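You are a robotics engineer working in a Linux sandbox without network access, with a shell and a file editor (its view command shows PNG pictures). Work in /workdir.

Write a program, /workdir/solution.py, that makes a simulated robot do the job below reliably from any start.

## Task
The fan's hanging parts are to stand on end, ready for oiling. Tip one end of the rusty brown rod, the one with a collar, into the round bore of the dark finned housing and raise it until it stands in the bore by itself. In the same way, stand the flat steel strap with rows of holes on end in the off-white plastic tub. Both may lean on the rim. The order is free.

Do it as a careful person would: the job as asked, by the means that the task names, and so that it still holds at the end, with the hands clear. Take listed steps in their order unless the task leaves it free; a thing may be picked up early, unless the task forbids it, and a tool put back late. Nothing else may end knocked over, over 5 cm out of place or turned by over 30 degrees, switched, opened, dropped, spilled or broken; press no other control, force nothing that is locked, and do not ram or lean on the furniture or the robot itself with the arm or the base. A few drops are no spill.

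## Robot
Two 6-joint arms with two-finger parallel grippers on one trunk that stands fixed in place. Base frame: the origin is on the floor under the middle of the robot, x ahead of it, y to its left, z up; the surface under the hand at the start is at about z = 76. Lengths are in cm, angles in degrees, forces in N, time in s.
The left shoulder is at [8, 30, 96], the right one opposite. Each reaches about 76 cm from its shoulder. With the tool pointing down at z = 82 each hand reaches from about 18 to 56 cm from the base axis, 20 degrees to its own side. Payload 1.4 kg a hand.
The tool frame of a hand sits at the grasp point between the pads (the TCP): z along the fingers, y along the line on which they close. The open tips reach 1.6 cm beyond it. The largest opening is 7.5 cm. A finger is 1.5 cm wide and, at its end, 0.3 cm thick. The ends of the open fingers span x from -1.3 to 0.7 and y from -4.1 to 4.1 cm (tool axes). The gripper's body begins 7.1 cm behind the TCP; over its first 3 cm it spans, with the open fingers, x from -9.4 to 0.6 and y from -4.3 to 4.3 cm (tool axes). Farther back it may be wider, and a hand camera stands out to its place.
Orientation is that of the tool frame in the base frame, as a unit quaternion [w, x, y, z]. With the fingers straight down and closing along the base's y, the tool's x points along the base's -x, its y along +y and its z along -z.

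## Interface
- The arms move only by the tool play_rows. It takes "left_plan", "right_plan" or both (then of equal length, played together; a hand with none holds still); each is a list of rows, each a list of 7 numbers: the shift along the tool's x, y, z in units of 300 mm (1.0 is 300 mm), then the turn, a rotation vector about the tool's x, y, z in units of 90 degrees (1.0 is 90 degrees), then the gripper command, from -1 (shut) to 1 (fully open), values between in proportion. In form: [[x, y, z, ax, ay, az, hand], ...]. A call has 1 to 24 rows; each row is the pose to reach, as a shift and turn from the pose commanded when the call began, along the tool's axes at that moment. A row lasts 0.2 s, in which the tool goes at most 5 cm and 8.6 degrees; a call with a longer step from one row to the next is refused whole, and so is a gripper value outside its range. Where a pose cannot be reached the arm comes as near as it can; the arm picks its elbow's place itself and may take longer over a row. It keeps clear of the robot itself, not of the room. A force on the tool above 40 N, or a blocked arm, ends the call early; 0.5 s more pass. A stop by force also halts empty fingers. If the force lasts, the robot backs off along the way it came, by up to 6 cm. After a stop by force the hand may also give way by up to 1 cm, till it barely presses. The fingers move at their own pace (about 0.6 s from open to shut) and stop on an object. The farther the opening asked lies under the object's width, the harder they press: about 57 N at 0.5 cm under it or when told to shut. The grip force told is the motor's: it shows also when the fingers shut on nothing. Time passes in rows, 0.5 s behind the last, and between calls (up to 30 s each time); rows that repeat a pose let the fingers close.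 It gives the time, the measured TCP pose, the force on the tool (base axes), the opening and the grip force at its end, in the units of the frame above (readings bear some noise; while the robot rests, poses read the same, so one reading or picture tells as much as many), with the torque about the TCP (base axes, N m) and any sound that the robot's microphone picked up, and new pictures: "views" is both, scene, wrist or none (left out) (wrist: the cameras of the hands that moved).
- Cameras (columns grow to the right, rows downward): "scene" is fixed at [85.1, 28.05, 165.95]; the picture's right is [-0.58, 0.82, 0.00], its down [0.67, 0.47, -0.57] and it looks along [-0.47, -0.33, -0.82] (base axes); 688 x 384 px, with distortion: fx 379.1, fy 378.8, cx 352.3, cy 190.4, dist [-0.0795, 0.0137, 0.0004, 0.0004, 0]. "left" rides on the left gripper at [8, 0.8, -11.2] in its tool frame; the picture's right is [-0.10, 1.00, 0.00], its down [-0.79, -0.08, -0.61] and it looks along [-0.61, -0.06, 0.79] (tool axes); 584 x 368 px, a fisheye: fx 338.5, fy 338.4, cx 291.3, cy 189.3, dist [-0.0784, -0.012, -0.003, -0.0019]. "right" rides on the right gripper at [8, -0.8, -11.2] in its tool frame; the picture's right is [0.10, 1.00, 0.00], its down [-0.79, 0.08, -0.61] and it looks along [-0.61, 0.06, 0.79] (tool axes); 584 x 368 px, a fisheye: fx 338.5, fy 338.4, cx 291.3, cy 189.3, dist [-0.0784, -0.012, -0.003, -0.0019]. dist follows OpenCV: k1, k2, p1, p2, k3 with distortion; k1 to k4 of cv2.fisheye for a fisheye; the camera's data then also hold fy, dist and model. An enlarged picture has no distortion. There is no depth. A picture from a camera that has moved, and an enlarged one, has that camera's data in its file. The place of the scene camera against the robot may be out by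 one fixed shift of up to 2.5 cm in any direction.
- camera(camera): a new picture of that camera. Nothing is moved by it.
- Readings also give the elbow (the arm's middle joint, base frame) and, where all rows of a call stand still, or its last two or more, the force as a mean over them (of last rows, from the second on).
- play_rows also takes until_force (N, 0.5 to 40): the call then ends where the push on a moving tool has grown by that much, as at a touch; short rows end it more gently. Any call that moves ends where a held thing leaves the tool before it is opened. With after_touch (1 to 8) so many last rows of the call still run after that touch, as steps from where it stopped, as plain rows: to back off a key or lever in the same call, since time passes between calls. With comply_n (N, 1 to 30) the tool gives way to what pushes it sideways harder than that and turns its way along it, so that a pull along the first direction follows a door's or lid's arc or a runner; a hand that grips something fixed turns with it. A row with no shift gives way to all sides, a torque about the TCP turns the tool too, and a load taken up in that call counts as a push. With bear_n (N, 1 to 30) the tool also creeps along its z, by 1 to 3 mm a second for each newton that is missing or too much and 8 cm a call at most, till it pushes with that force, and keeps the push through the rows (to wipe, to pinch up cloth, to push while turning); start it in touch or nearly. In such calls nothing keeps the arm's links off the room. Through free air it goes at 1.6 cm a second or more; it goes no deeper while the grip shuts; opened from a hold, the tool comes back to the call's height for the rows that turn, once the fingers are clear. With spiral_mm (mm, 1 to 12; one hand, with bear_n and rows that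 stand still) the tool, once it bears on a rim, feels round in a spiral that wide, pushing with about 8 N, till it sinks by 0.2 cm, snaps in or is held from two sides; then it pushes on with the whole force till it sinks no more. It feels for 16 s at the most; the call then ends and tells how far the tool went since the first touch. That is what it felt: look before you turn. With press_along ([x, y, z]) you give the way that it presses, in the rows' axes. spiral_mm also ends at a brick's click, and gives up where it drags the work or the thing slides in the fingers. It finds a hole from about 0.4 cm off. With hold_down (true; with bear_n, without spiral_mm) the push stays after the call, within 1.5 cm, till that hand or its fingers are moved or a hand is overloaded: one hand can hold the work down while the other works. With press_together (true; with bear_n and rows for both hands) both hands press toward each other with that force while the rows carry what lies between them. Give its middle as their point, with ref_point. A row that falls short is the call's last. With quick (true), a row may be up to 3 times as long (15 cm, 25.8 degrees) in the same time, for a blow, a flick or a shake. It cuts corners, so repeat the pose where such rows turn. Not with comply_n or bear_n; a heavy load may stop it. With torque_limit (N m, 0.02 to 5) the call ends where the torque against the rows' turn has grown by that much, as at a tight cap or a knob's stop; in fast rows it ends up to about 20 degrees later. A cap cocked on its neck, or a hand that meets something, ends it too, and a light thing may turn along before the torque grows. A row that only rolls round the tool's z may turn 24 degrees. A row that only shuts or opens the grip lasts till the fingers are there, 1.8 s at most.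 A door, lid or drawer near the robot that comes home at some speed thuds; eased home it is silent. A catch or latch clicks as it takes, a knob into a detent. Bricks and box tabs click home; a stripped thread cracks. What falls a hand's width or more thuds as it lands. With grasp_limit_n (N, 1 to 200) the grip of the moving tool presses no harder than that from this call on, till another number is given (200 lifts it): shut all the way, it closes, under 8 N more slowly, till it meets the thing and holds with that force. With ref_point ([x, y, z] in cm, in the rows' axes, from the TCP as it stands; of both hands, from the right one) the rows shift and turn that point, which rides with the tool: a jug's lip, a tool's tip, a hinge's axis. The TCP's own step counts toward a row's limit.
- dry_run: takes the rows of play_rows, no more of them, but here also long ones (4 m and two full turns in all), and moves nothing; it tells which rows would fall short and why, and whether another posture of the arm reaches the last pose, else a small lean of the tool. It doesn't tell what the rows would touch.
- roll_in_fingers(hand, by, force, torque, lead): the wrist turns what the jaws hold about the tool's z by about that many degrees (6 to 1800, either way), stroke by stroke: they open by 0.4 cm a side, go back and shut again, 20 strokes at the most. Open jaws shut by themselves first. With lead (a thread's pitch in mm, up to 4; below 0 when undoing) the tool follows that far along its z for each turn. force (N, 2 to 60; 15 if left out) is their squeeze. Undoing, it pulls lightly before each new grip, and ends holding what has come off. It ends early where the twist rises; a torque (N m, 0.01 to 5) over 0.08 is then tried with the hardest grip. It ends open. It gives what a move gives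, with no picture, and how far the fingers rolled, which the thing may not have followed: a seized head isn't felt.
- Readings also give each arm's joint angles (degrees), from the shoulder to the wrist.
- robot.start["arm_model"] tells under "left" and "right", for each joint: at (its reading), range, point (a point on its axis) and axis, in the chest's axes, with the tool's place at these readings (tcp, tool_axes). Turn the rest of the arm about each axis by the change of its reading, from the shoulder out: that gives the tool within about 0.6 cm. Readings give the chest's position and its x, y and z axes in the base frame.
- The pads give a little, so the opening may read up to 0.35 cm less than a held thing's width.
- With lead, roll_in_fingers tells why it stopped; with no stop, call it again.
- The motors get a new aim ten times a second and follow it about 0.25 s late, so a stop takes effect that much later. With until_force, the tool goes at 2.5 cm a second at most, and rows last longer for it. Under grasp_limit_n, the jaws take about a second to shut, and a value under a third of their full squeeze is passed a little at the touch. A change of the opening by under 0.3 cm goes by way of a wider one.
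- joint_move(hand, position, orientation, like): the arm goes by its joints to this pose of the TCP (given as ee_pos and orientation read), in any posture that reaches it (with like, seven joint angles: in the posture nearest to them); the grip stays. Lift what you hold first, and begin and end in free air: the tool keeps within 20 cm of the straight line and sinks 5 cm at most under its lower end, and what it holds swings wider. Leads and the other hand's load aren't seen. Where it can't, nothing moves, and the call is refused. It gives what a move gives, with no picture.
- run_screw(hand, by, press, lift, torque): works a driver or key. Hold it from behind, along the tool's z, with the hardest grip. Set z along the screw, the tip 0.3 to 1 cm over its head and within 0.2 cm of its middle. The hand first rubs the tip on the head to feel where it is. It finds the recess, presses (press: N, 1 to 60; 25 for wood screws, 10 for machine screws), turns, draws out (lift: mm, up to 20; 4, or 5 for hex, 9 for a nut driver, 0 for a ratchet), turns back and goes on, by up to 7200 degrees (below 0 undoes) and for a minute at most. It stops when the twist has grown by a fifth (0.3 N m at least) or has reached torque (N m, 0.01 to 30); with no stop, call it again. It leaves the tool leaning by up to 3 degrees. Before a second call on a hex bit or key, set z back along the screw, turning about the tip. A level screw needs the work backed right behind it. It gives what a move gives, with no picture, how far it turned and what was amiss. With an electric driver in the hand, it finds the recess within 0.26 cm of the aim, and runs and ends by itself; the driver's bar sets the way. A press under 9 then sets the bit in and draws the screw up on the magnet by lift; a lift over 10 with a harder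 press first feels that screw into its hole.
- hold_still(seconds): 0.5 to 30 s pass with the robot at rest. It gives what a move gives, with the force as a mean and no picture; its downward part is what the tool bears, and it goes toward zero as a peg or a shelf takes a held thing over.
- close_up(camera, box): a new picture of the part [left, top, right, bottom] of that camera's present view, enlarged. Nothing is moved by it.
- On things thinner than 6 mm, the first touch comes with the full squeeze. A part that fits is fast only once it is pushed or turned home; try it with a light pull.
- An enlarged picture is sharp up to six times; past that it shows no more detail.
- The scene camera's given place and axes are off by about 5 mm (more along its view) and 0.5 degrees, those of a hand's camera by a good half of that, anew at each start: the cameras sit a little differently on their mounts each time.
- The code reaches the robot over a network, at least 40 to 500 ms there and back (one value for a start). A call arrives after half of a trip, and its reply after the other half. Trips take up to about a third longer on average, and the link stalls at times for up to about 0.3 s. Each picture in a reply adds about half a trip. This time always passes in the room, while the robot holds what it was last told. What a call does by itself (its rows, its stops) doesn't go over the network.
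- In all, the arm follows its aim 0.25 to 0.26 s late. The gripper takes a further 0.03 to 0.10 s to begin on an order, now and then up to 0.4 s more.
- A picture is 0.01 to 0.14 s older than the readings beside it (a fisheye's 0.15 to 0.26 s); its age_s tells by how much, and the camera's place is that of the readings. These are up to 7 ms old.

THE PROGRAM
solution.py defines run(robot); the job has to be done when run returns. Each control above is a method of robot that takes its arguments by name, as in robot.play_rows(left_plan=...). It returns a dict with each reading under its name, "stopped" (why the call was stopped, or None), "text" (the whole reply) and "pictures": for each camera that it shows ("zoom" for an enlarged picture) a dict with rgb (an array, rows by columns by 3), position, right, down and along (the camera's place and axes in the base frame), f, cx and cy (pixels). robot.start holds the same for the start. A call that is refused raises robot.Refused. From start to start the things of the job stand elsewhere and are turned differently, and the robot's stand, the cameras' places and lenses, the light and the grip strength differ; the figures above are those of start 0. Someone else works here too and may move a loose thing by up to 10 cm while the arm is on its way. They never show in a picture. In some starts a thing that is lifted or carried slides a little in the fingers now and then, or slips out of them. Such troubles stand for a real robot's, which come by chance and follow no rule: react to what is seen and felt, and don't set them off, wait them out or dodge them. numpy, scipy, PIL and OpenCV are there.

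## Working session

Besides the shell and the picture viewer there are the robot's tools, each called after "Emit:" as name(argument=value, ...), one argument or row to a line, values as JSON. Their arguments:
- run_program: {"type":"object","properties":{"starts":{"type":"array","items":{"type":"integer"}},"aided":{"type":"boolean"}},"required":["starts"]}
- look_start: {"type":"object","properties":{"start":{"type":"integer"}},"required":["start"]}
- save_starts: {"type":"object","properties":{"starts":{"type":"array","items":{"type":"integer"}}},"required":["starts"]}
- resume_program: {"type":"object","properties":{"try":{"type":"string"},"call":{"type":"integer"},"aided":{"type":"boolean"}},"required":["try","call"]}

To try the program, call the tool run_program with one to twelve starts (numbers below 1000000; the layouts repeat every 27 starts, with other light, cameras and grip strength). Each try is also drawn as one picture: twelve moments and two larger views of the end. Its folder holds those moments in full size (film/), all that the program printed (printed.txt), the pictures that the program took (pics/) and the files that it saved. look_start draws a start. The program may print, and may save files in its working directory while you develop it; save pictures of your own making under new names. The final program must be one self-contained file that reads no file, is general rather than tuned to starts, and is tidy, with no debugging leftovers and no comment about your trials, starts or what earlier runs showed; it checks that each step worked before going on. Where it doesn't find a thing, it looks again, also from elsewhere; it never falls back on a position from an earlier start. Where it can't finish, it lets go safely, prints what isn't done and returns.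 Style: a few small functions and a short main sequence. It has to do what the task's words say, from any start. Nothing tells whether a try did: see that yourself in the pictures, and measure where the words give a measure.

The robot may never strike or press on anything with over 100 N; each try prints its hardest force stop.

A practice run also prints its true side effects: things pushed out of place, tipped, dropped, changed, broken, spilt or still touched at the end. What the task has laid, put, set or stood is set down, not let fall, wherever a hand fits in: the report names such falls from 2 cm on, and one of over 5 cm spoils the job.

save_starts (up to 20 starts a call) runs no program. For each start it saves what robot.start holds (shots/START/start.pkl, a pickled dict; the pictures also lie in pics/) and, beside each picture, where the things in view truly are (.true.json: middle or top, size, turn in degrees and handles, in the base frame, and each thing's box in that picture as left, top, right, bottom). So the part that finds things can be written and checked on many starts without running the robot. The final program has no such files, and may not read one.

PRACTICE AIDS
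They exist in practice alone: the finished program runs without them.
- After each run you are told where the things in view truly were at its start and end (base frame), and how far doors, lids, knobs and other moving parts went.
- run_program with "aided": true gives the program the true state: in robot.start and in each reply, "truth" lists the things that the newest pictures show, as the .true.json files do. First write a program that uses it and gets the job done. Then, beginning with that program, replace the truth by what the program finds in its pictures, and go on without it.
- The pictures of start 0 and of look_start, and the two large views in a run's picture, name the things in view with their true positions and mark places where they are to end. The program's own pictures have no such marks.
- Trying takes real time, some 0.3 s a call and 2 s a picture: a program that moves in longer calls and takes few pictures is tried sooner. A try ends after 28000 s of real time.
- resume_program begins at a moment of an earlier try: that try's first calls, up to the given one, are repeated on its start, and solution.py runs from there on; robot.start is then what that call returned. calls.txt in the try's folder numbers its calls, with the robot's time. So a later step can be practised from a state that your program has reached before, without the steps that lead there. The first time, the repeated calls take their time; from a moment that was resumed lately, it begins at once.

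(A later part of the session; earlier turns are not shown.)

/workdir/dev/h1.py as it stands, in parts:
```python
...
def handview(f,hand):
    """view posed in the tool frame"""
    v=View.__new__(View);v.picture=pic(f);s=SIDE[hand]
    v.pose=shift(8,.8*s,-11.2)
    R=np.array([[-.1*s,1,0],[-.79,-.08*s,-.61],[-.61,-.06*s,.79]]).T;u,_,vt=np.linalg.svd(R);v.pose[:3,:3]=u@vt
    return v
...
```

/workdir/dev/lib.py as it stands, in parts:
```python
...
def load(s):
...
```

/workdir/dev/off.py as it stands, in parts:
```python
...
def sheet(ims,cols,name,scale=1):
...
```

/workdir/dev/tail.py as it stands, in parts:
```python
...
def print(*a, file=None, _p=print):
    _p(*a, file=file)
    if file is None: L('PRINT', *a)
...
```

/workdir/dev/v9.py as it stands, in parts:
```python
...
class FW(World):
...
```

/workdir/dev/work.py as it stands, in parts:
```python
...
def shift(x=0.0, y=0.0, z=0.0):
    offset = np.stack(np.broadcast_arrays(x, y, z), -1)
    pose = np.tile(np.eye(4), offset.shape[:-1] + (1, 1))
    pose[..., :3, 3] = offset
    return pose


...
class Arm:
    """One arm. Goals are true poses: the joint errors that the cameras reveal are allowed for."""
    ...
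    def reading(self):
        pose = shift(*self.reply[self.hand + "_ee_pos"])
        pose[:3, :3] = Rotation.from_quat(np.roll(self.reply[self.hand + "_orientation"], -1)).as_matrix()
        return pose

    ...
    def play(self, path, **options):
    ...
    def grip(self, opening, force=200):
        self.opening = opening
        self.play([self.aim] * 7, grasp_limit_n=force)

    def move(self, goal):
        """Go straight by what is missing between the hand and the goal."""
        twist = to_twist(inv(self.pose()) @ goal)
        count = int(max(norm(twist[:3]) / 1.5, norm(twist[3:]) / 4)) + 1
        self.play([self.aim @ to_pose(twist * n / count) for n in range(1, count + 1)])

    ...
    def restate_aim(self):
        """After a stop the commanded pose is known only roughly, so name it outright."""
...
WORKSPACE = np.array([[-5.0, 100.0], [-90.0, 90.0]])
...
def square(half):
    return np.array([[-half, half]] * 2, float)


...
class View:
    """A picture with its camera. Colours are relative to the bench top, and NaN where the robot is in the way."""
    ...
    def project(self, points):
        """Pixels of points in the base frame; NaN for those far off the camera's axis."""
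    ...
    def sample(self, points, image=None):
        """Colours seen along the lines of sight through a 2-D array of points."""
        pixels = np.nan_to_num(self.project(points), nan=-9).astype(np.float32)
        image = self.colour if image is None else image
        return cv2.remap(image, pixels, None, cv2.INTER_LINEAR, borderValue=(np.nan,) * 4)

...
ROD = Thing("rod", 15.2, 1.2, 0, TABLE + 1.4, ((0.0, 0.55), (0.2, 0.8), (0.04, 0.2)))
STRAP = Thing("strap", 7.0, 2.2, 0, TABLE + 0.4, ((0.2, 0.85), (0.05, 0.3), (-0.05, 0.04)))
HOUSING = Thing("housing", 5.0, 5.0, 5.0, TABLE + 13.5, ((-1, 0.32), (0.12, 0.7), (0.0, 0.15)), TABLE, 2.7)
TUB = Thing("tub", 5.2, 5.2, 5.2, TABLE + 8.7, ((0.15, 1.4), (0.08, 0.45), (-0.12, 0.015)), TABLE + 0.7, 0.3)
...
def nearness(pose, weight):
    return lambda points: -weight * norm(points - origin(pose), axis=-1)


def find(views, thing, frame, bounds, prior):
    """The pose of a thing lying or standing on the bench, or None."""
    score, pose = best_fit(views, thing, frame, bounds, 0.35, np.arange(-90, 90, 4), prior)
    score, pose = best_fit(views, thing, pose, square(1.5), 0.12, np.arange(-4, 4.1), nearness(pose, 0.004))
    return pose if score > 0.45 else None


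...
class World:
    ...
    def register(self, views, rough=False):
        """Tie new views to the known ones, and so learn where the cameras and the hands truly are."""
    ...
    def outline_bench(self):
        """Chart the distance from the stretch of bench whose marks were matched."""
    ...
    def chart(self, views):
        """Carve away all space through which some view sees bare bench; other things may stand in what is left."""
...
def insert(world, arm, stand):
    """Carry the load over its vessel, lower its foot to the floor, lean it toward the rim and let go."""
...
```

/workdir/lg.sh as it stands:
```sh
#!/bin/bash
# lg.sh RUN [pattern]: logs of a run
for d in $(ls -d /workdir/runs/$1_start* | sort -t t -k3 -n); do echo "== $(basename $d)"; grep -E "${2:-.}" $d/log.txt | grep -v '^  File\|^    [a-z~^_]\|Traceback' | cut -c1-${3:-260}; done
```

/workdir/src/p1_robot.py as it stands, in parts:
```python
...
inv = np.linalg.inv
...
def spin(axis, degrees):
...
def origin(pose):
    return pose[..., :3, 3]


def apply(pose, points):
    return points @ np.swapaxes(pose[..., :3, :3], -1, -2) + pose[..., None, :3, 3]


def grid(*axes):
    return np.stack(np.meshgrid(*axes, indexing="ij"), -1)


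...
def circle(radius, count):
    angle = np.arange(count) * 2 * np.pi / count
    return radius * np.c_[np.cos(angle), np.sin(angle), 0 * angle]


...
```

```bash
cd /workdir; ./lg.sh 012
```

```text
== 012_start22
 36    74s     find rod 0.84
 36    74s     find housing 0.86
 36    74s     find strap 0.76
 36    74s     find tub 0.75
 36    74s SURVEY (43s) errors {'left': array([-1.2,  0. , -0.8,  0.7,  1.9, -4.7]), 'right': array([-0.4, -0.1,  0. ,  1.1,  1.8, -1.3])}
 37    74s     rod [28.6  6.5 77.4] hd 121 tilt -0 TRUE [28.7  6.2 77.5] yaw -59.0 tilt 1 z [75.5, 79.5]
 40    74s     housing [49.9 59.  89.5] hd 0 tilt -0 
 41    74s     strap [25.4 41.6 76.4] hd 48 tilt -0 TRUE [25.2 41.4 76.2] yaw 139.0 tilt 0 z [76.0, 76.4]
 42    74s     tub [49.4 12.7 84.7] hd 0 tilt -0 TRUE [49.6 12.7 80.3] yaw 123.0 tilt 0 z [76.0, 84.7]
 42    74s PLAN rod cost 3.9 l turn0 off3.5 side-0 pitch12 STAND droop0 face-127 lean180 entry8 (2s)
 48   125s   look rod 0.80 [28.9  6.1 77.4] hd 121 tilt -0 err [-0.6  0.4 -1.1  0.4  2.4 -5.1] matches 187 TRUE [28.7  6.2 77.5] yaw -59.0 tilt 1 z [75.5, 79.5] (8s)
 52   136s   look rod 0.79 [28.4  6.7 77.4] hd 121 tilt -0 err [-0.6  0.3 -1.   0.5  2.5 -5.1] matches 179 TRUE [28.7  6.2 77.5] yaw -59.0 tilt 1 z [75.5, 79.5] (9s)
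 61   155s   sink -> 0.3 l w 5.32 g 0 F [ 4.9 -7.2  9.6] lag [ 0.6 -0.9  2.2] 
 62   158s   grip (0,) {} l w 2.34 g 51 F [ 3.1 -5.2  8.7] lag [ 0.6 -0.9  2.2] 
 64   160s   lifted l w 2.34 g 51 F [-0.4 -0.3 -7.5] lag [ 0.3 -0.6 -2. ] | load [28.7  6.7 84.5] hd 121 tilt 0 TRUE [28.7  6.  83.9] yaw -59.0 tilt 1 z [82.0, 85.9]
 74   176s   look housing 0.84 [49.8 59.2 89.5] hd 0 tilt -0 err [-0.9  0.1 -0.9  0.7  1.9 -4.9] matches 0  (7s)
 75   176s   swung rod 9.0
 85   198s   look housing 0.79 [49.8 59.2 89.5] hd 0 tilt -0 err [-0.9  0.1 -0.9  0.7  1.9 -5. ] matches 0  (7s)
 86   198s   swung rod -1.5
 90   210s   before sink l w 2.34 g 51 F [ 5.1  4.1 -0.4] lag [-0.4 -0.2 -4.6] | load [ 51.2  60.6 109.4] hd -138 tilt 82 TRUE [ 50.3  60.2 109. ] yaw 43.0 tilt 71 z [94.1, 123.9]
115   235s   sink -> 0.1 l w 2.36 g 52 F [-0.6  0.5  3.5] lag [0.3 0.5 2. ] | load [51.6 60.7 91.1] hd -135 tilt 84 TRUE [50.7 59.9 91. ] yaw 44.0 tilt 74 z [76.0, 106.1]
117   236s   before release l w 2.36 g 51 F [-4.3 -3.4  1. ] lag [0.6 0.7 2. ] | load [52.6 61.7 90.8] hd -135 tilt 78 TRUE [51.8 61.  90.7] yaw 44.0 tilt 68 z [76.0, 105.4]
118   239s   grip (4.4,) {} l w 4.35 g 0 F [-2.2 -2.5  1.2] lag [0.1 0.3 1.3] 
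120   241s   released l w 4.35 g 0 F [ 4.1  3.5 -0.4] lag [ 0.1  0.4 -0.3] TRUE [52.6 61.9 90. ] yaw 45.0 tilt 61 z [76.0, 104.1]
120   241s PLAN strap cost 17.7 l turn180 off4.7 side-0 pitch12 STAND droop0 face158 lean180 entry12 (3s)
124   250s   look strap 0.64 [25.2 41.7 76.4] hd 48 tilt -0 err [-1.2 -0.  -0.6  0.4  1.4 -5. ] matches 212 TRUE [25.2 41.4 76.2] yaw 139.0 tilt 0 z [76.0, 76.4] (8s)
129   262s   look strap 0.65 [25.3 41.7 76.4] hd 49 tilt -0 err [-1.2 -0.1 -0.5  0.4  1.3 -5. ] matches 162 TRUE [25.2 41.4 76.2] yaw 139.0 tilt 0 z [76.0, 76.4] (8s)
136   278s   sink -> 0.3 l w 6.97 g 1 F [ 0.   2.3 10.6] lag [0.4 0.8 1.7] 
137   281s   grip (0,) {} l w 4.33 g 51 F [-0.5  1.8 10.8] lag [0.3 0.8 1.7] 
139   283s   lifted l w 4.33 g 52 F [ 0.3  0.  -5.3] lag [ 0.   0.4 -0.9] | load [25.1 41.7 85.2] hd -131 tilt -1 TRUE [24.9 41.4 84.6] yaw 140.0 tilt 1 z [84.2, 84.9]
146   296s   look tub -0.00 None err [-0.9 -0.  -0.6  0.5  1.8 -5. ] matches 0 TRUE [49.6 12.7 80.3] yaw 123.0 tilt 0 z [76.0, 84.7] (7s)
147   296s   swung strap 6.0
150   307s   before sink l w 4.33 g 51 F [-4.5  2.7 -3.6] lag [-0.7  0.4 -1. ] | load [50.7 12.  96.7] hd 158 tilt 78 TRUE [50.4 12.1 96.4] yaw 68.0 tilt 71 z [89.7, 103.1]
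167   324s   sink -> -0.3 l w 4.33 g 52 F [-0.3  0.7  4.3] lag [ 0.5 -0.3  2. ] | load [51.8 11.7 83.2] hd 159 tilt 79 TRUE [51.4 11.7 83.1] yaw 68.0 tilt 72 z [76.4, 89.8]
169   325s   before release l w 4.33 g 51 F [-4.6  1.1  1.6] lag [ 0.9 -0.6  1.8] | load [52.7 11.3 82.7] hd 158 tilt 70 TRUE [52.3 11.3 82.6] yaw 67.0 tilt 62 z [76.4, 88.9]
170   328s   grip (6.4,) {} l w 6.40 g 0 F [-3.8  0.2  1.9] lag [ 0.3 -0.3  1.3] 
172   330s   released l w 6.40 g 0 F [ 5.8 -1.9 -0.3] lag [-0.  -0.2 -0.1] TRUE [50.2 12.3 81.6] yaw 59.0 tilt 46 z [76.4, 86.8]
174   338s END
== 012_start25
 35    68s     find rod 0.81
 35    68s     find housing 0.72
 35    68s     find strap 0.78
 35    68s     find tub 0.87
 35    68s SURVEY (49s) errors {'left': array([-1.6, -0.6,  0.1, -2.8,  0.4, -1.2]), 'right': array([-1.4, -0.1,  0. ,  0.9,  0.9, -0.8])}
 36    68s     rod [ 31.7 -10.   77.4] hd 95 tilt -0 TRUE [31.4 -9.6 77.5] yaw -83.0 tilt 1 z [75.5, 79.5]
 39    68s     housing [77.4  9.9 89.5] hd 0 tilt -0 
 40    68s     strap [50.4 26.7 76.4] hd -55 tilt -0 TRUE [49.4 27.8 76.2] yaw 36.0 tilt 0 z [76.0, 76.4]
 41    68s     tub [ 44.6 -23.2  84.7] hd 0 tilt -0 TRUE [ 44.8 -22.4  80.3] yaw 153.0 tilt 0 z [76.0, 84.7]
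 41    68s PLAN rod cost 11.3 r turn180 off1 side-0 pitch0 RELAY -> [32.3 -1.6 77.4] hd 74 tilt -0 (14s)
 47   124s   look rod 0.69 [31.3 -8.7 77.4] hd 95 tilt -0 err [-1.9 -0.1  0.4  0.4  0.5 -0.6] matches 235 TRUE [31.4 -9.6 77.5] yaw -83.0 tilt 1 z [75.5, 79.5] (7s)
 51   132s   look rod 0.66 [31.3 -8.7 77.4] hd 95 tilt -0 err [-1.7 -0.1  0.5  0.3  0.3 -0.8] matches 199 TRUE [31.4 -9.6 77.5] yaw -83.0 tilt 1 z [75.5, 79.5] (9s)
 58   147s   sink -> -0.1 r w 5.35 g 0 F [-1.5  0.  12.9] lag [0.  0.2 2.2] 
 59   149s   grip (0,) {} r w 2.34 g 54 F [-2.2 -0.3 12.8] lag [0.1 0.2 2.2] 
 61   151s   lifted r w 2.34 g 54 F [ 2.8  1.8 -7.2] lag [-0.4  0.  -1.5] | load [30.7 -8.9 84.6] hd -85 tilt -1 TRUE [30.7 -9.8 84.6] yaw -83.0 tilt 2 z [82.6, 86.6]
 64   155s   before sink r w 2.34 g 54 F [-5.  -5.6 -5.2] lag [-0.3  0.1 -1. ] | load [32.3 -1.5 85.2] hd -106 tilt 0 TRUE [31.4 -2.2 85.1] yaw -104.0 tilt 2 z [82.9, 87.2]
 76   164s   sink -> 0.0 r w 2.34 g 53 F [2.1 3.3 7.2] lag [0.1 0.4 1.7] | load [32.4 -1.5 77.4] hd -106 tilt 0 TRUE [31.6 -2.5 77.5] yaw -104.0 tilt 1 z [75.5, 79.5]
 77   164s   before release r w 2.34 g 53 F [2.1 3.3 7.2] lag [0.1 0.4 1.7] | load [32.4 -1.5 77.4] hd -106 tilt 0 TRUE [31.6 -2.5 77.5] yaw -104.0 tilt 1 z [75.5, 79.5]
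 78   167s   grip (5.4,) {} r w 5.35 g 0 F [ 0.   0.4 -0.4] lag [-0.1  0.5  1.8] 
 80   169s   released r w 5.35 g 0 F [ 0.2 -0.8 -1.9] lag [-0.3 -0.2 -0.7] TRUE [30.8 -2.3 77.3] yaw -104.0 tilt 30 z [74.9, 79.7]
 80   169s PLAN rod cost 5.1 l turn0 off7 side-0 pitch0 STAND droop0 face164 lean315 entry20 (3s)
 88   192s   look rod 0.84 [31.  -2.9 77.4] hd 76 tilt -0 err [-1.7 -0.3  0.5 -3.2  0.5 -1.1] matches 219 TRUE [30.8 -2.3 77.3] yaw -104.0 tilt 30 z [74.9, 79.7] (9s)
 92   202s   look rod 0.85 [31.  -2.9 77.4] hd 76 tilt -0 err [-1.4 -0.3  0.4 -3.   0.3 -1.3] matches 87 TRUE [30.8 -2.3 77.3] yaw -104.0 tilt 30 z [74.9, 79.7] (9s)
 99   218s   sink -> 0.1 l w 5.40 g 0 F [-3.8  5.6  4.1] lag [-0.1  0.2  1.6] 
100   220s   grip (0,) {} l w 2.24 g 54 F [-0.8  2.3  5.5] lag [-0.2  0.1  1.6] 
102   222s   lifted l w 2.20 g 54 F [ 5.  -8.1 -5.6] lag [-0.2 -0.5 -2.1] | load [31.2 -4.  84.6] hd 75 tilt 1 TRUE [30.8 -3.6 83.7] yaw -103.0 tilt 22 z [80.5, 86.9]
114   243s   look housing 0.55 [77.5  9.9 89.5] hd 0 tilt -0 err [-1.6 -0.5  0.3 -3.   0.4 -1.1] matches 0 TRUE [77.  11.5 75.9] yaw 90.0 tilt None z None (7s)
115   243s   swung rod 21.0
126   265s   look housing 0.59 [77.4  9.8 89.5] hd 0 tilt -0 err [-1.6 -0.5  0.4 -3.1  0.4 -1.1] matches 0 TRUE [77.  11.5 75.9] yaw 90.0 tilt None z None (8s)
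127   265s   swung rod 0.0
129   274s   before sink l w 2.20 g 54 F [ 5.7 -1.4 -2. ] lag [ 0.6 -0.1 -6.9] | load [ 72.4  11.3 109. ] hd -16 tilt 70 TRUE [ 69.9  13.5 107.6] yaw 174.0 tilt 93 z [92.3, 122.8]
140   282s   sink -> 15.4 l w 2.20 g 54 F [ 1.9 -0.3  1.1] lag [-0.1  0.1  1.7] | load [ 72.7  11.1 105.8] hd -16 tilt 69 TRUE [ 70.2  13.4 104.6] yaw 170.0 tilt 95 z [89.3, 119.9]
140   282s PRINT the rod did not go into the housing
143   293s TEXT t: 292.8 left_ee_pos: [32.14, -9.61, 92.97] left_orientation: [0.045, 0.755, 0.652, -0.052] left_contact_force: [-6.1, 10.0, -8.6] left_moment: [-0.47, 0.15, 0.0] left_gripper_width: 2.2 left_grasp_force: 53.8 left_joint angles: [58.2, 56.2, 0.
144   294s TEXT t: 293.7 left_ee_pos: [31.88, -9.56, 93.41] left_orientation: [0.045, 0.758, 0.649, -0.046] left_contact_force: [-4.2, 9.1, -7.6] left_moment: [-0.44, 0.13, 0.01] left_gripper_width: 2.2 left_grasp_force: 54.3 left_joint angles: [58.7, 56.0, 0.
145   294s TEXT t: 294.5 left_ee_pos: [31.69, -9.43, 93.19] left_orientation: [0.042, 0.76, 0.647, -0.042] left_contact_force: [0.3, 1.6, -5.9] left_moment: [-0.47, 0.12, -0.04] left_gripper_width: 2.2 left_grasp_force: 53.9 left_joint angles: [59.0, 55.1, 0.0
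146   295s TEXT t: 295.2 left_ee_pos: [31.47, -9.19, 93.15] left_orientation: [0.04, 0.761, 0.646, -0.04] left_contact_force: [8.3, -14.2, -1.6] left_moment: [-0.35, 0.15, 0.07] left_gripper_width: 2.2 left_grasp_force: 53.9 left_joint angles: [59.1, 54.2, 0.0
147   296s TEXT t: 296.0 left_ee_pos: [31.29, -9.06, 93.17] left_orientation: [0.036, 0.763, 0.645, -0.037] left_contact_force: [0.5, 0.2, -6.1] left_moment: [-0.4, 0.13, 0.0] left_gripper_width: 2.2 left_grasp_force: 54.1 left_joint angles: [59.3, 53.9, 0.0, 
148   297s TEXT t: 296.8 left_ee_pos: [31.08, -8.91, 93.17] left_orientation: [0.033, 0.765, 0.643, -0.033] left_contact_force: [4.8, -7.9, -1.9] left_moment: [-0.36, 0.14, 0.0] left_gripper_width: 2.2 left_grasp_force: 54.4 left_joint angles: [59.6, 53.6, 0.0
149   298s TEXT t: 297.6 left_ee_pos: [30.9, -8.6, 93.32] left_orientation: [0.026, 0.764, 0.644, -0.031] left_contact_force: [-0.8, 3.1, -6.7] left_moment: [-0.4, 0.12, -0.05] left_gripper_width: 2.2 left_grasp_force: 53.8 left_joint angles: [59.6, 53.8, 0.0,
150   298s   before sink l w 2.20 g 54 F [-0.8  3.1 -6.7] lag [10.9 -8.8 -6.9] | load [31.9 -4.6 90.1] hd 76 tilt 28 TRUE [31.8 -2.9 91.3] yaw -101.0 tilt 27 z [86.2, 96.5]
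151   298s TEXT t: 298.4 left_ee_pos: [30.62, -8.39, 92.92] left_orientation: [0.019, 0.766, 0.642, -0.026] left_contact_force: [-5.2, 9.0, -8.7] left_moment: [-0.47, 0.16, -0.01] left_gripper_width: 2.2 left_grasp_force: 53.5 left_joint angles: [60.0, 53.0, 0
152   299s TEXT t: 299.2 left_ee_pos: [30.35, -8.2, 92.78] left_orientation: [0.014, 0.768, 0.64, -0.022] left_contact_force: [-2.0, 3.0, -6.2] left_moment: [-0.38, 0.11, 0.03] left_gripper_width: 2.2 left_grasp_force: 54.0 left_joint angles: [60.2, 52.8, 0.0,
153   300s TEXT t: 300.0 left_ee_pos: [30.29, -8.17, 92.61] left_orientation: [0.014, 0.77, 0.638, -0.017] left_contact_force: [4.5, -7.3, -3.0] left_moment: [-0.38, 0.14, 0.01] left_gripper_width: 2.2 left_grasp_force: 53.5 left_joint angles: [60.5, 52.6, 0.0
154   301s TEXT t: 300.8 left_ee_pos: [30.23, -8.04, 92.6] left_orientation: [0.011, 0.77, 0.638, -0.016] left_contact_force: [3.6, -5.2, -3.0] left_moment: [-0.34, 0.16, 0.03] left_gripper_width: 2.2 left_grasp_force: 54.1 left_joint angles: [60.5, 52.7, 0.0,
155   302s TEXT t: 301.8 left_ee_pos: [29.92, -7.72, 92.02] left_orientation: [0.0, 0.771, 0.637, -0.012] left_contact_force: [1.4, -3.1, -2.7] left_moment: [-0.37, 0.15, 0.06] left_gripper_width: 2.2 left_grasp_force: 53.7 left_joint angles: [60.7, 52.5, 0.0,
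156   302s TEXT t: 302.5 left_ee_pos: [29.81, -7.55, 91.85] left_orientation: [-0.006, 0.772, 0.635, -0.008] left_contact_force: [-1.3, 1.2, -4.1] left_moment: [-0.4, 0.11, 0.05] left_gripper_width: 2.2 left_grasp_force: 54.0 left_joint angles: [60.9, 52.7, 0.
157   303s TEXT t: 303.3 left_ee_pos: [29.68, -7.58, 91.45] left_orientation: [-0.009, 0.773, 0.634, -0.005] left_contact_force: [0.4, 0.6, -3.1] left_moment: [-0.38, 0.14, 0.01] left_gripper_width: 2.2 left_grasp_force: 54.4 left_joint angles: [61.2, 53.1, 0.
183   324s STOPPED play_rows stopped in row 1 (left hand): the arm was blocked (hand on something outside); the commanded pose is now the measured one | t: 323.8
left_ee_pos: [28.79, -5.95, 78.04]
left_orientation: [-0.071, 0.761, 0.645, 0.011]
left_contact_force: [-0.9, 0.7, 11.4]
left_moment: [0.21, 0.15, 0.02]
left_gripper_width: 2.19
left_grasp_force: 54.7
left_joint angles: [61.2, 61.3, 0.0, 59.2, 67.6, 89.7, -38.2]
left_elbow: [18.08, 7.86, 10
<run_path>.Trouble: the rod did not go into the housing
During handling of the above exception, another exception occurred:
                                    ~^^^^^^^^^
<run_path>.Trouble: the left arm stopped: stopped in row 1 (left hand): the arm was blocked (hand on something outside); the commanded pose is now the measured one
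```

```bash
cd /workdir/dev; cat > h2.py <<'E'
from off import *
fs=sys.argv[1:]
ims=[]
for f in fs:
    pic,pose,name,g=pickle.load(open(f,'rb'));th=ROD if name=='rod' else STRAP
    v=View.__new__(View);v.picture=pic;v.pose=pose
    o=pic['rgb'].copy()
    for p in v.project(apply(g,grid(np.linspace(1.5,7,16),[-th.half_width,th.half_width],[0]).reshape(-1,3))): cv2.circle(o,tuple(int(x) for x in p),1,(0,255,0),-1)
    ims.append(o[:260,120:470])
sheet(ims,4,'a.png',1.2)
E
python3 h2.py ../runs/012_start22/held*.pkl ../runs/012_start25/held*.pkl; ls ../runs/012_start2*/held*
```

```text
../runs/012_start22/held147.pkl
../runs/012_start22/held75.pkl
../runs/012_start22/held86.pkl
../runs/012_start25/held115.pkl
../runs/012_start25/held127.pkl
```

View /workdir/pics/a.png

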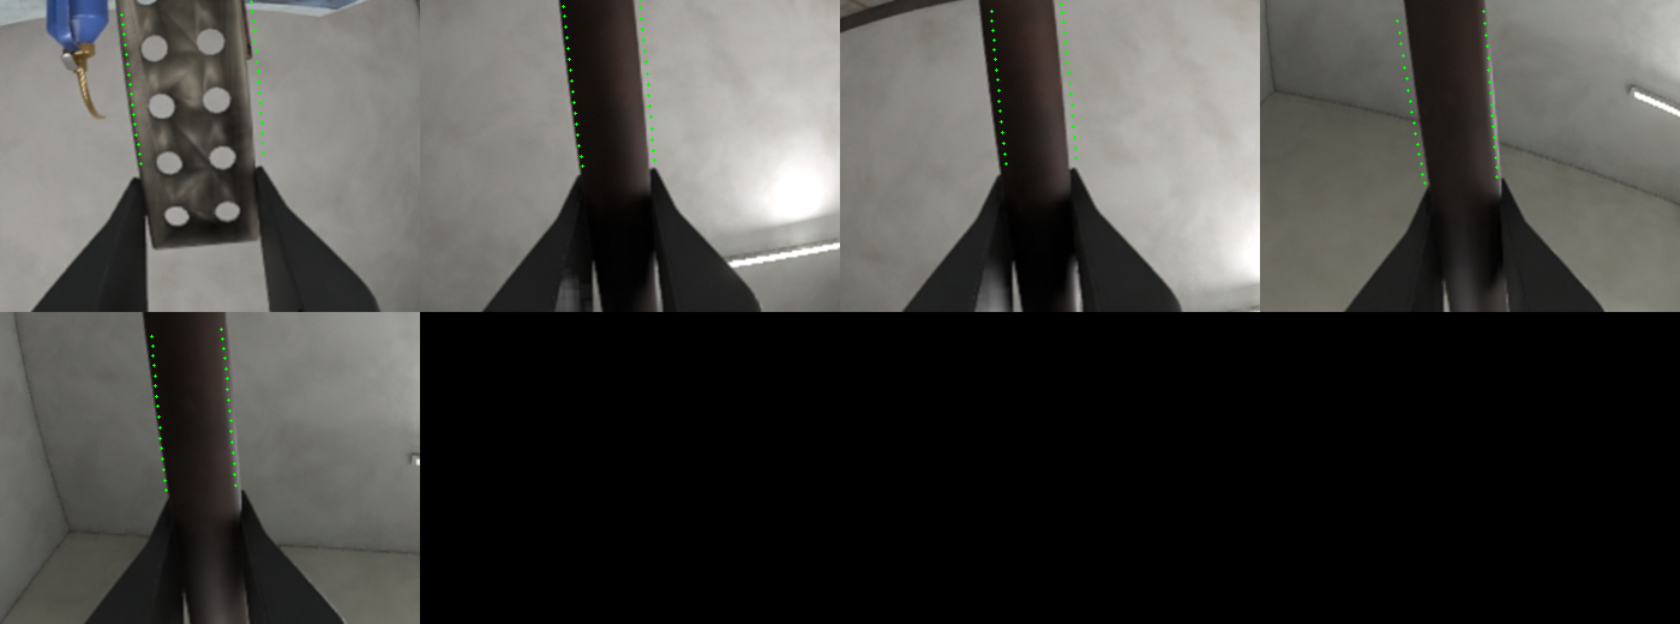

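View /workdir/runs/012_start22/film.png

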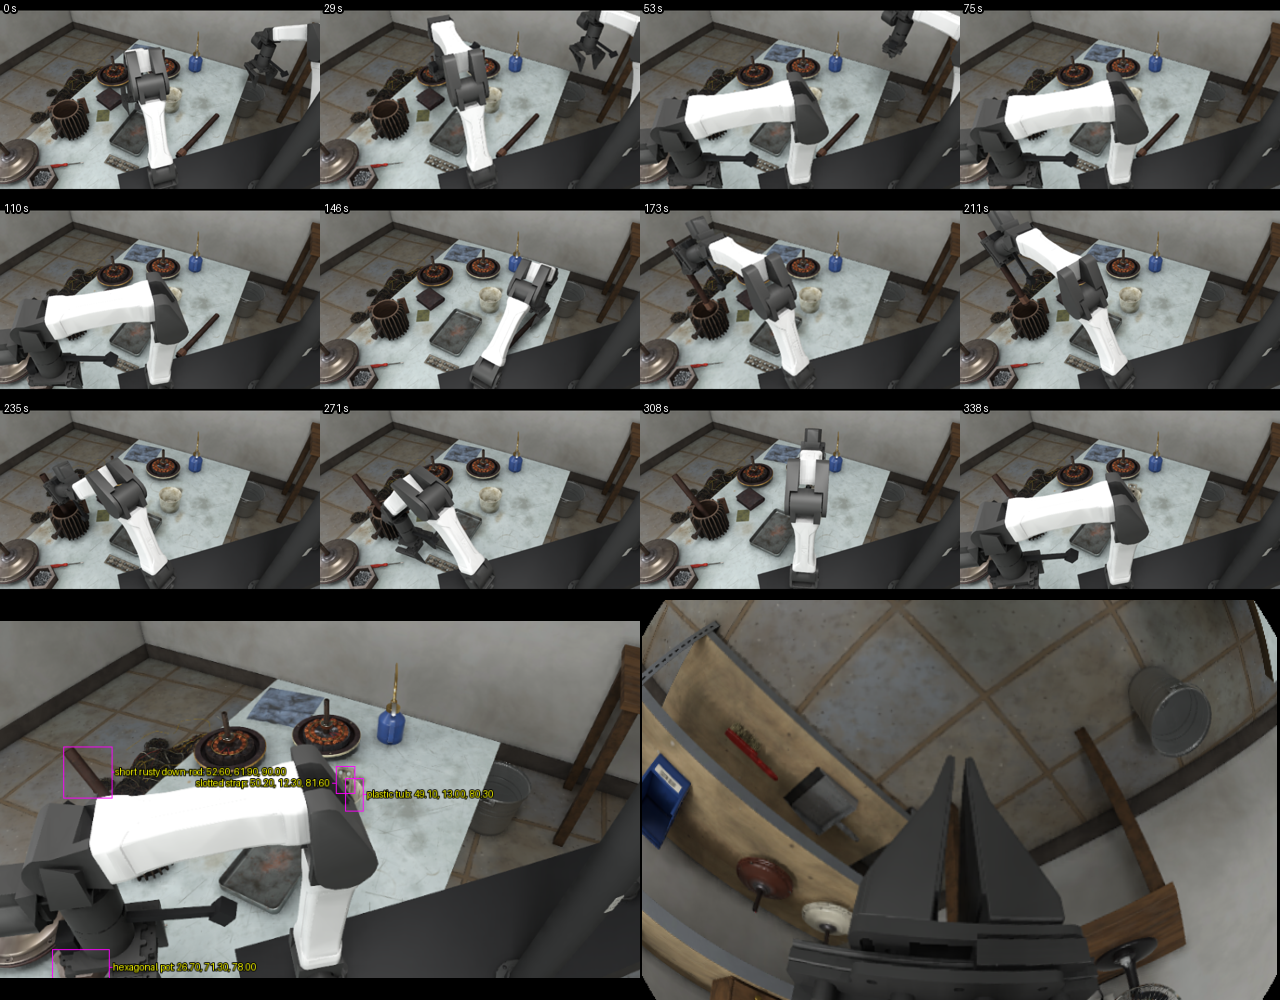

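```bash
cd /workdir/dev; python3 - <<'E'
from off import *
from PIL import Image
np.set_printoptions(linewidth=250)
def prof(rgb,rows):
    for r in rows:
        g=rgb[r-2:r+3].mean((0,2));d=np.flatnonzero(g[200:380]<0.5*np.median(g[150:430]))+200
        print(r,d[0],d[-1],g[d[0]-8:d[0]+3].astype(int),g[d[-1]-2:d[-1]+18].astype(int))
for f in ['012_start25/held115','012_start22/held75']:
    prof(pickle.load(open(f'../runs/{f}.pkl','rb'))[0]['rgb'],[5,50,100,135]);print()
prof(np.array(Image.open('../runs/011_start22/pics/087_left.png').convert('RGB')),[5,50,100,135])
E
```

```text
5 241 303 [112 112 110 110 110 111 103  71  36  23  24] [ 46  50  54  58  64  76  96 119 128 127 125 126 125 125 125 125 125 125 125 126]
50 247 303 [101 100 100 100 101 102  88  58  32  24  25] [ 43  43  46  50  55  64  74  85  99 119 136 130 120 112 112 112 112 112 112 112]
100 254 298 [72 73 75 77 76 71 60 41 28 23 24] [ 38  40  40  42  43  43  44  45  45  46  47  48  51  57  64  74  89 111 132 149]
135 259 300 [92 92 93 94 96 93 84 53 29 24 24] [ 41  42  44  46  48  50  50  51  52  52  53  54  55  58  60  65  72  79  92 118]

5 237 297 [143 144 144 145 145 145 127  81  32  14  16] [ 49  51  61  93 139 153 153 152 152 153 152 153 153 153 153 153 153 153 155 155]
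50 242 301 [146 146 146 147 148 150 138  83  32  15  15] [ 59  58  61  81 119 154 159 157 157 158 159 161 163 164 165 165 166 166 166 167]
100 248 305 [147 146 146 147 149 152 145  96  43  17  15] [ 65  64  65  77 113 148 170 172 170 169 170 171 171 171 173 173 173 173 174 173]
135 253 306 [146 146 146 147 148 148 136  85  32  13  15] [ 64  67  69  72  73  84 120 153 164 167 166 165 166 165 165 165 166 167 167 168]

5 247 295 [135 135 134 135 135 136 127  94  44  16  18] [ 38  40  46  69 111 150 155 154 154 155 156 157 157 158 158 159 160 160 160 161]
50 250 300 [138 140 141 141 144 144 132  80  29  16  18] [ 47  52  62  86 124 147 150 148 148 148 148 148 148 148 148 149 149 149 149 149]
100 253 303 [128 127 128 128 128 127 119  96  54  25  23] [ 49  53  61  81 111 138 141 137 135 135 136 137 137 137 138 139 139 141 141 141]
135 256 305 [120 120 120 121 123 126 120  78  35  18  17] [ 48  52  57  71 101 143 176 163 137 129 130 132 132 132 132 132 132 132 132 131]
```

```bash
cd /workdir/dev; cat > pr.py <<'E'
from v9 import *
import cProfile,pstats
V,sc=pickle.load(open('/workdir/runs/010_start28/views.pkl','rb'))
def f():
    w=FW(sc);w.register(V,True);w.outline_bench()
    for th in (ROD,STRAP,HOUSING,TUB): w.places[th]=find(V,th,shift(z=th.z),WORKSPACE,lambda p:0)
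    w.chart(V)
    return w
p=cProfile.Profile();w=p.runcall(f);pstats.Stats(p).sort_stats('cumtime').print_stats('work.py',16)
import copy
def g():
    vs=[copy.copy(V[16]),copy.copy(V[7])];w.register(vs);find(vs,ROD,w.places[ROD],square(12),nearness(w.places[ROD],.006))
p=cProfile.Profile();p.runcall(g);pstats.Stats(p).sort_stats('cumtime').print_stats('work.py',12)
print(cv2.getNumThreads())
E
python3 pr.py | grep -v '^$' | cut -c1-130
```

```text
         2787162 function calls (2787077 primitive calls) in 43.908 seconds
   Ordered by: cumulative time
   List reduced from 349 to 38 due to restriction <'work.py'>
   List reduced from 38 to 16 due to restriction <16>
   ncalls  tottime  percall  cumtime  percall filename:lineno(function)
        4    0.000    0.000   19.458    4.865 /workdir/dev/work.py:468(find)
        8    0.163    0.020   19.458    2.432 /workdir/dev/work.py:441(best_fit)
        1    0.007    0.007   18.611   18.611 /workdir/dev/work.py:562(register)
        2    0.000    0.000    9.791    4.896 /workdir/dev/work.py:354(adjust)
      560    0.009    0.000    9.572    0.017 /workdir/dev/work.py:456(<genexpr>)
        8    1.392    0.174    9.104    1.138 /workdir/dev/work.py:423(evidence)
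     2987    0.562    0.000    8.616    0.003 /workdir/dev/work.py:372(misfit)
      728    0.040    0.000    7.833    0.011 /workdir/dev/work.py:295(sample)
     2989    0.521    0.000    6.873    0.002 /workdir/dev/work.py:363(unpack)
       21    0.090    0.004    5.958    0.284 /workdir/dev/work.py:308(find_marks)
        1    0.676    0.676    5.632    5.632 /workdir/dev/work.py:587(chart)
     6006    0.016    0.000    5.172    0.001 /workdir/dev/work.py:105(forward)
     6006    0.693    0.000    5.156    0.001 /workdir/dev/work.py:94(links)
      728    3.009    0.004    5.028    0.007 /workdir/dev/work.py:267(project)
      318    0.831    0.003    2.837    0.009 /workdir/dev/work.py:333(common_marks)
    45007    0.562    0.000    2.770    0.000 /workdir/dev/work.py:29(shift)
         1157481 function calls (1157469 primitive calls) in 9.994 seconds
   Ordered by: cumulative time
   List reduced from 298 to 34 due to restriction <'work.py'>
   List reduced from 34 to 12 due to restriction <12>
   ncalls  tottime  percall  cumtime  percall filename:lineno(function)
        1    0.001    0.001    7.154    7.154 /workdir/dev/work.py:562(register)
        1    0.000    0.000    5.701    5.701 /workdir/dev/work.py:354(adjust)
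     1308    0.499    0.000    4.707    0.004 /workdir/dev/work.py:372(misfit)
     1309    0.269    0.000    3.340    0.003 /workdir/dev/work.py:363(unpack)
        1    0.000    0.000    2.839    2.839 /workdir/dev/work.py:468(find)
        2    0.063    0.032    2.839    1.420 /workdir/dev/work.py:441(best_fit)
     2622    0.007    0.000    2.487    0.001 /workdir/dev/work.py:105(forward)
     2622    0.344    0.000    2.480    0.001 /workdir/dev/work.py:94(links)
      270    0.010    0.000    2.231    0.008 /workdir/dev/work.py:456(<genexpr>)
    19659    0.269    0.000    1.315    0.000 /workdir/dev/work.py:29(shift)
    15840    0.372    0.000    0.967    0.000 /workdir/dev/work.py:36(spin)
        2    0.010    0.005    0.914    0.457 /workdir/dev/work.py:308(find_marks)
2
```

```bash
cd /workdir/dev; cat > h3.py <<'E'
from h1 import *
def swung2(view,thing,grip,dbg=False):
    grey=cv2.GaussianBlur(np.log(view.picture['rgb'].mean(-1,dtype=np.float32)+10),(1,5),0)
    step=np.abs(np.roll(grey,1,1)-np.roll(grey,-1,1));step/=step+.08
    halves=np.arange(.55,1.3,.007)*thing.half_width
    lines=grid(halves,halves).reshape(-1,2)
    xs=np.linspace(1.5,6,24);found=[]
    for side in (1,-1):
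        pts=apply(grip,origin(shift(xs,side*np.linspace(*lines.T,24,axis=1))))
        outward=int(np.sign(np.diff(view.project(apply(grip,np.array([[3,0,0],[3,side,0.]])))[:,0])[0]))
        outer=step-(np.roll(step,-3*outward,1)+np.roll(step,-5*outward,1))/2
        sc=np.nan_to_num(view.sample(pts,outer)).mean(1)
        found.append(lines[sc.argmax()])
        if dbg: print('   ',side,'%.2f'%sc.max(),found[-1],end='')
    eye=origin(inv(grip)@view.pose)
    near,far=eye+(origin(shift(xs[[0,-1]]))-eye)*2*thing.half_width/np.sum(found,0)[:,None]
    return np.degrees([np.arctan2(near[2]-far[2],far[0]-near[0]),np.arctan2(-far[2],far[0])]),near[2]
if __name__=='__main__':
  if len(sys.argv)<2:
   for f,h in [('011_start22/pics/087_left.png','left'),('011_start22/pics/089_left.png','left'),('007_start25/pics/009_right.png','right'),('007_start25/pics/010_right.png','right'),('007_start25/pics/024_right.png','right'),('007_start25/pics/040_right.png','right'),('007_start25/pics/041_right.png','right')]:
    print(f,*swung2(handview('/workdir/runs/'+f,h),ROD,spin('x',180)@shift(-.3,0,-.2),1))
  for f in sys.argv[1:] or sorted(glob.glob('../runs/012*/held*')):
    pic_,pose,name,g=pickle.load(open(f,'rb'));th=ROD if name=='rod' else STRAP
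    v=View.__new__(View);v.picture=pic_;v.pose=pose
    print(f,name,*swung2(v,th,g,1))
E
python3 h3.py
```

```text
    1 0.70 [1.23 0.91]    -1 0.58 [0.94 0.87]011_start22/pics/087_left.png [31.71 37.23] -1.217598229109015
    1 0.70 [1.23 0.91]    -1 0.58 [0.83 0.9 ]011_start22/pics/089_left.png [20.82 35.48] -1.8867132867132828
    1 0.62 [1.32 1.37]    -1 0.52 [0.99 0.95]007_start25/pics/009_right.png [-1.05  3.82] -0.4811881188118772
    1 0.69 [1.32 1.35]    -1 0.65 [1.03 0.95]007_start25/pics/010_right.png [3.22 5.09] -0.26837256908904195
    1 0.66 [1.3  1.32]    -1 0.57 [1.03 1.02]007_start25/pics/024_right.png [-1.04  2.58] -0.3525773195876223
    1 0.64 [1.28 1.29]    -1 0.61 [1.   1.02]007_start25/pics/040_right.png [-2.09  4.24] -0.6126448893572132
    1 0.71 [1.31 1.26]    -1 0.78 [1.03 1.03]007_start25/pics/041_right.png [2.68 5.09] -0.31032357473035077
    1 0.79 [2.35 2.38]    -1 0.53 [1.83 1.89]../runs/012_start22/held147.pkl strap [-3.81  4.06] -0.7417618187190591
    1 0.78 [1.31 1.33]    -1 0.79 [1. 1.]../runs/012_start22/held75.pkl rod [-1.77  3.78] -0.5425312943791418
    1 0.76 [1.47 1.56]    -1 0.79 [0.92 0.92]../runs/012_start22/held86.pkl rod [-6.58 -4.21] -0.07534943353857493
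    1 0.76 [1.08 0.99]    -1 0.60 [1.32 1.29]../runs/012_start25/held115.pkl rod [7.65 5.95] -0.022839209753882983
    1 0.80 [1.15 1.38]    -1 0.52 [1.36 1.34]../runs/012_start25/held127.pkl rod [-14.25 -15.79] 0.570021257542118
```

```bash
cd /workdir; cat > solution.py <<'E'
import sys; sys.path.insert(0,'/workdir/dev')
from work import *
np.set_printoptions(suppress=True,linewidth=200,precision=2)
def run(robot):
    a=Arm(robot,'right');g=shift(33,-38,0)@shift(z=90)@spin('y',180);a.move(g);a.grip(0)
    try:
        for k in range(14): a.move(shift(z=-2)@a.pose())
    except Trouble as t: print(t,a.reply['text'][-600:]);print(origin(a.reading()))
    a.play([a.aim]*3);print(origin(a.reading()),a.reply['right_contact_force'])
    a.restate_aim();print(origin(a.reading()),a.reply['right_contact_force'],a.reply['t'])
    a.move(shift(z=10)@a.pose());print(origin(a.reading()),origin(a.aim))
E
```

```text
(no output)
```

Emit:
run_program(
  starts=[25],
  aided=true,
)

```text
start 25: the program ran to its end; ended at 18 s after 15 calls; force stops 1, the hardest at 45 N; side effects: none; picture: runs/013_start25/film.png
truly, at the start (base frame, cm): short rusty down-rod middle [31.4, -9.6, 77.5], turned -83.0 degrees; bore of the finned housing top [77.0, 11.5, 75.9], turned 90.0 degrees; slotted strap middle [49.4, 27.8, 76.2], turned 36.0 degrees; plastic tub middle [44.8, -22.4, 80.3], turned 153.0 degrees; grey fan top cover middle [50.8, 52.2, 83.3], turned 130.0 degrees; grey fan stator middle [50.8, 52.2, 85.3], turned 130.0 degrees; rewound fan stator middle [60.0, -45.0, 83.7], turned 160.0 degrees; grey fan bottom cover middle [50.8, 52.2, 79.4], turned 130.0 degrees; rewound fan bottom cover middle [60.0, -45.0, 77.8], turned 160.0 degrees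; oil can middle [45.5, -59.0, 85.3], turned 110.0 degrees; combination pliers handle middle [62.0, 45.7, 76.7], turned to 0.0 degrees (shut 0.0, open 32.0); combination pliers middle [60.1, 46.4, 76.7], turned -144.0 degrees; notebook middle [54.0, 55.9, 76.8], turned 50.0 degrees; thin screwdriver middle [67.1, 27.6, 76.6], turned -143.0 degrees; hexagonal pot middle [69.3, 36.5, 78.0], turned 96.0 degrees; parts tray middle [50.0, 0.0, 77.2], turned 90.0 degrees
truly, at the end (base frame, cm): short rusty down-rod middle [31.4, -9.6, 77.5], turned -83.0 degrees; bore of the finned housing top [77.0, 11.5, 75.9], turned 90.0 degrees; slotted strap middle [49.4, 27.8, 76.2], turned 36.0 degrees; plastic tub middle [44.8, -22.4, 80.3], turned 153.0 degrees; oil can middle [45.5, -59.0, 85.3], turned 110.0 degrees; grey fan top cover middle [50.8, 52.2, 83.3], turned 130.0 degrees; grey fan stator middle [50.8, 52.2, 85.3], turned 130.0 degrees; grey fan bottom cover middle [50.8, 52.2, 79.4], turned 130.0 degrees; combination pliers handle middle [62.0, 45.7, 76.7], turned to 0.0 degrees (shut 0.0, open 32.0); combination pliers middle [60.1, 46.4, 76.7], turned -144.0 degrees; rewound fan stator middle [60.0, -45.0, 83.7], turned 160.0 degrees; rewound fan bottom cover middle [60.0, -45.0, 77.8], turned 160.0 degrees; notebook middle [54.0, 55.9, 76.8], turned 50.0 degrees; thin screwdriver middle [67.1, 27.6, 76.6], turned -143.0 degrees; hexagonal pot middle [69.3, 36.5, 78.0], turned 96.0 degrees; parts tray middle [50.0, 0.0, 77.2], turned 90.0 degrees
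truly, parts that move: combination pliers handle turns from 0 (shut) to 32 (open) degrees: 0 at the start, 0 to 0 on the way, 0 at the end
the right arm stopped: stopped in row 2 (right hand): the force on the tool passed its limit at 45 N (the readings are from after the stop); the commanded pose is now the measured one 6]
right_contact_force: [-1.7, 0.6, 7.7]
right_moment: [0.06, 0.0, -0.02]
right_gripper_width: 0.0
right_grasp_force: 0.0
right_joint angles: [-14.1, 29.3, 0.0, 119.4, 34.9, 90.2, -14.0]
right_elbow: [20.63, -33.68, 118.92]
right joints allow a turn about the tool's z of: [140.0, -100.0]
chest position: [-0.01, 0.0, 95.99]
chest axes: [[1.0, 0.0, 0.0001], [0.0, 1.0, -0.0001], [-0.0001, 0.0001, 1.0]]
stops so far: 1, the hardest at 45 N
stopped in row 2 (right hand): the force on the tool passed its limit at 45 N (the readings are from after the stop); the commanded pose is now the measured one
[ 31.94 -37.71  77.48]
[ 31.96 -37.74  77.5 ] [0.3, 0.0, 5.1]
[ 31.85 -37.66  77.58] [0.1, 0.5, 0.6] 16.1
[ 31.62 -37.58  87.12] [ 31.92 -37.71  87.48]
```

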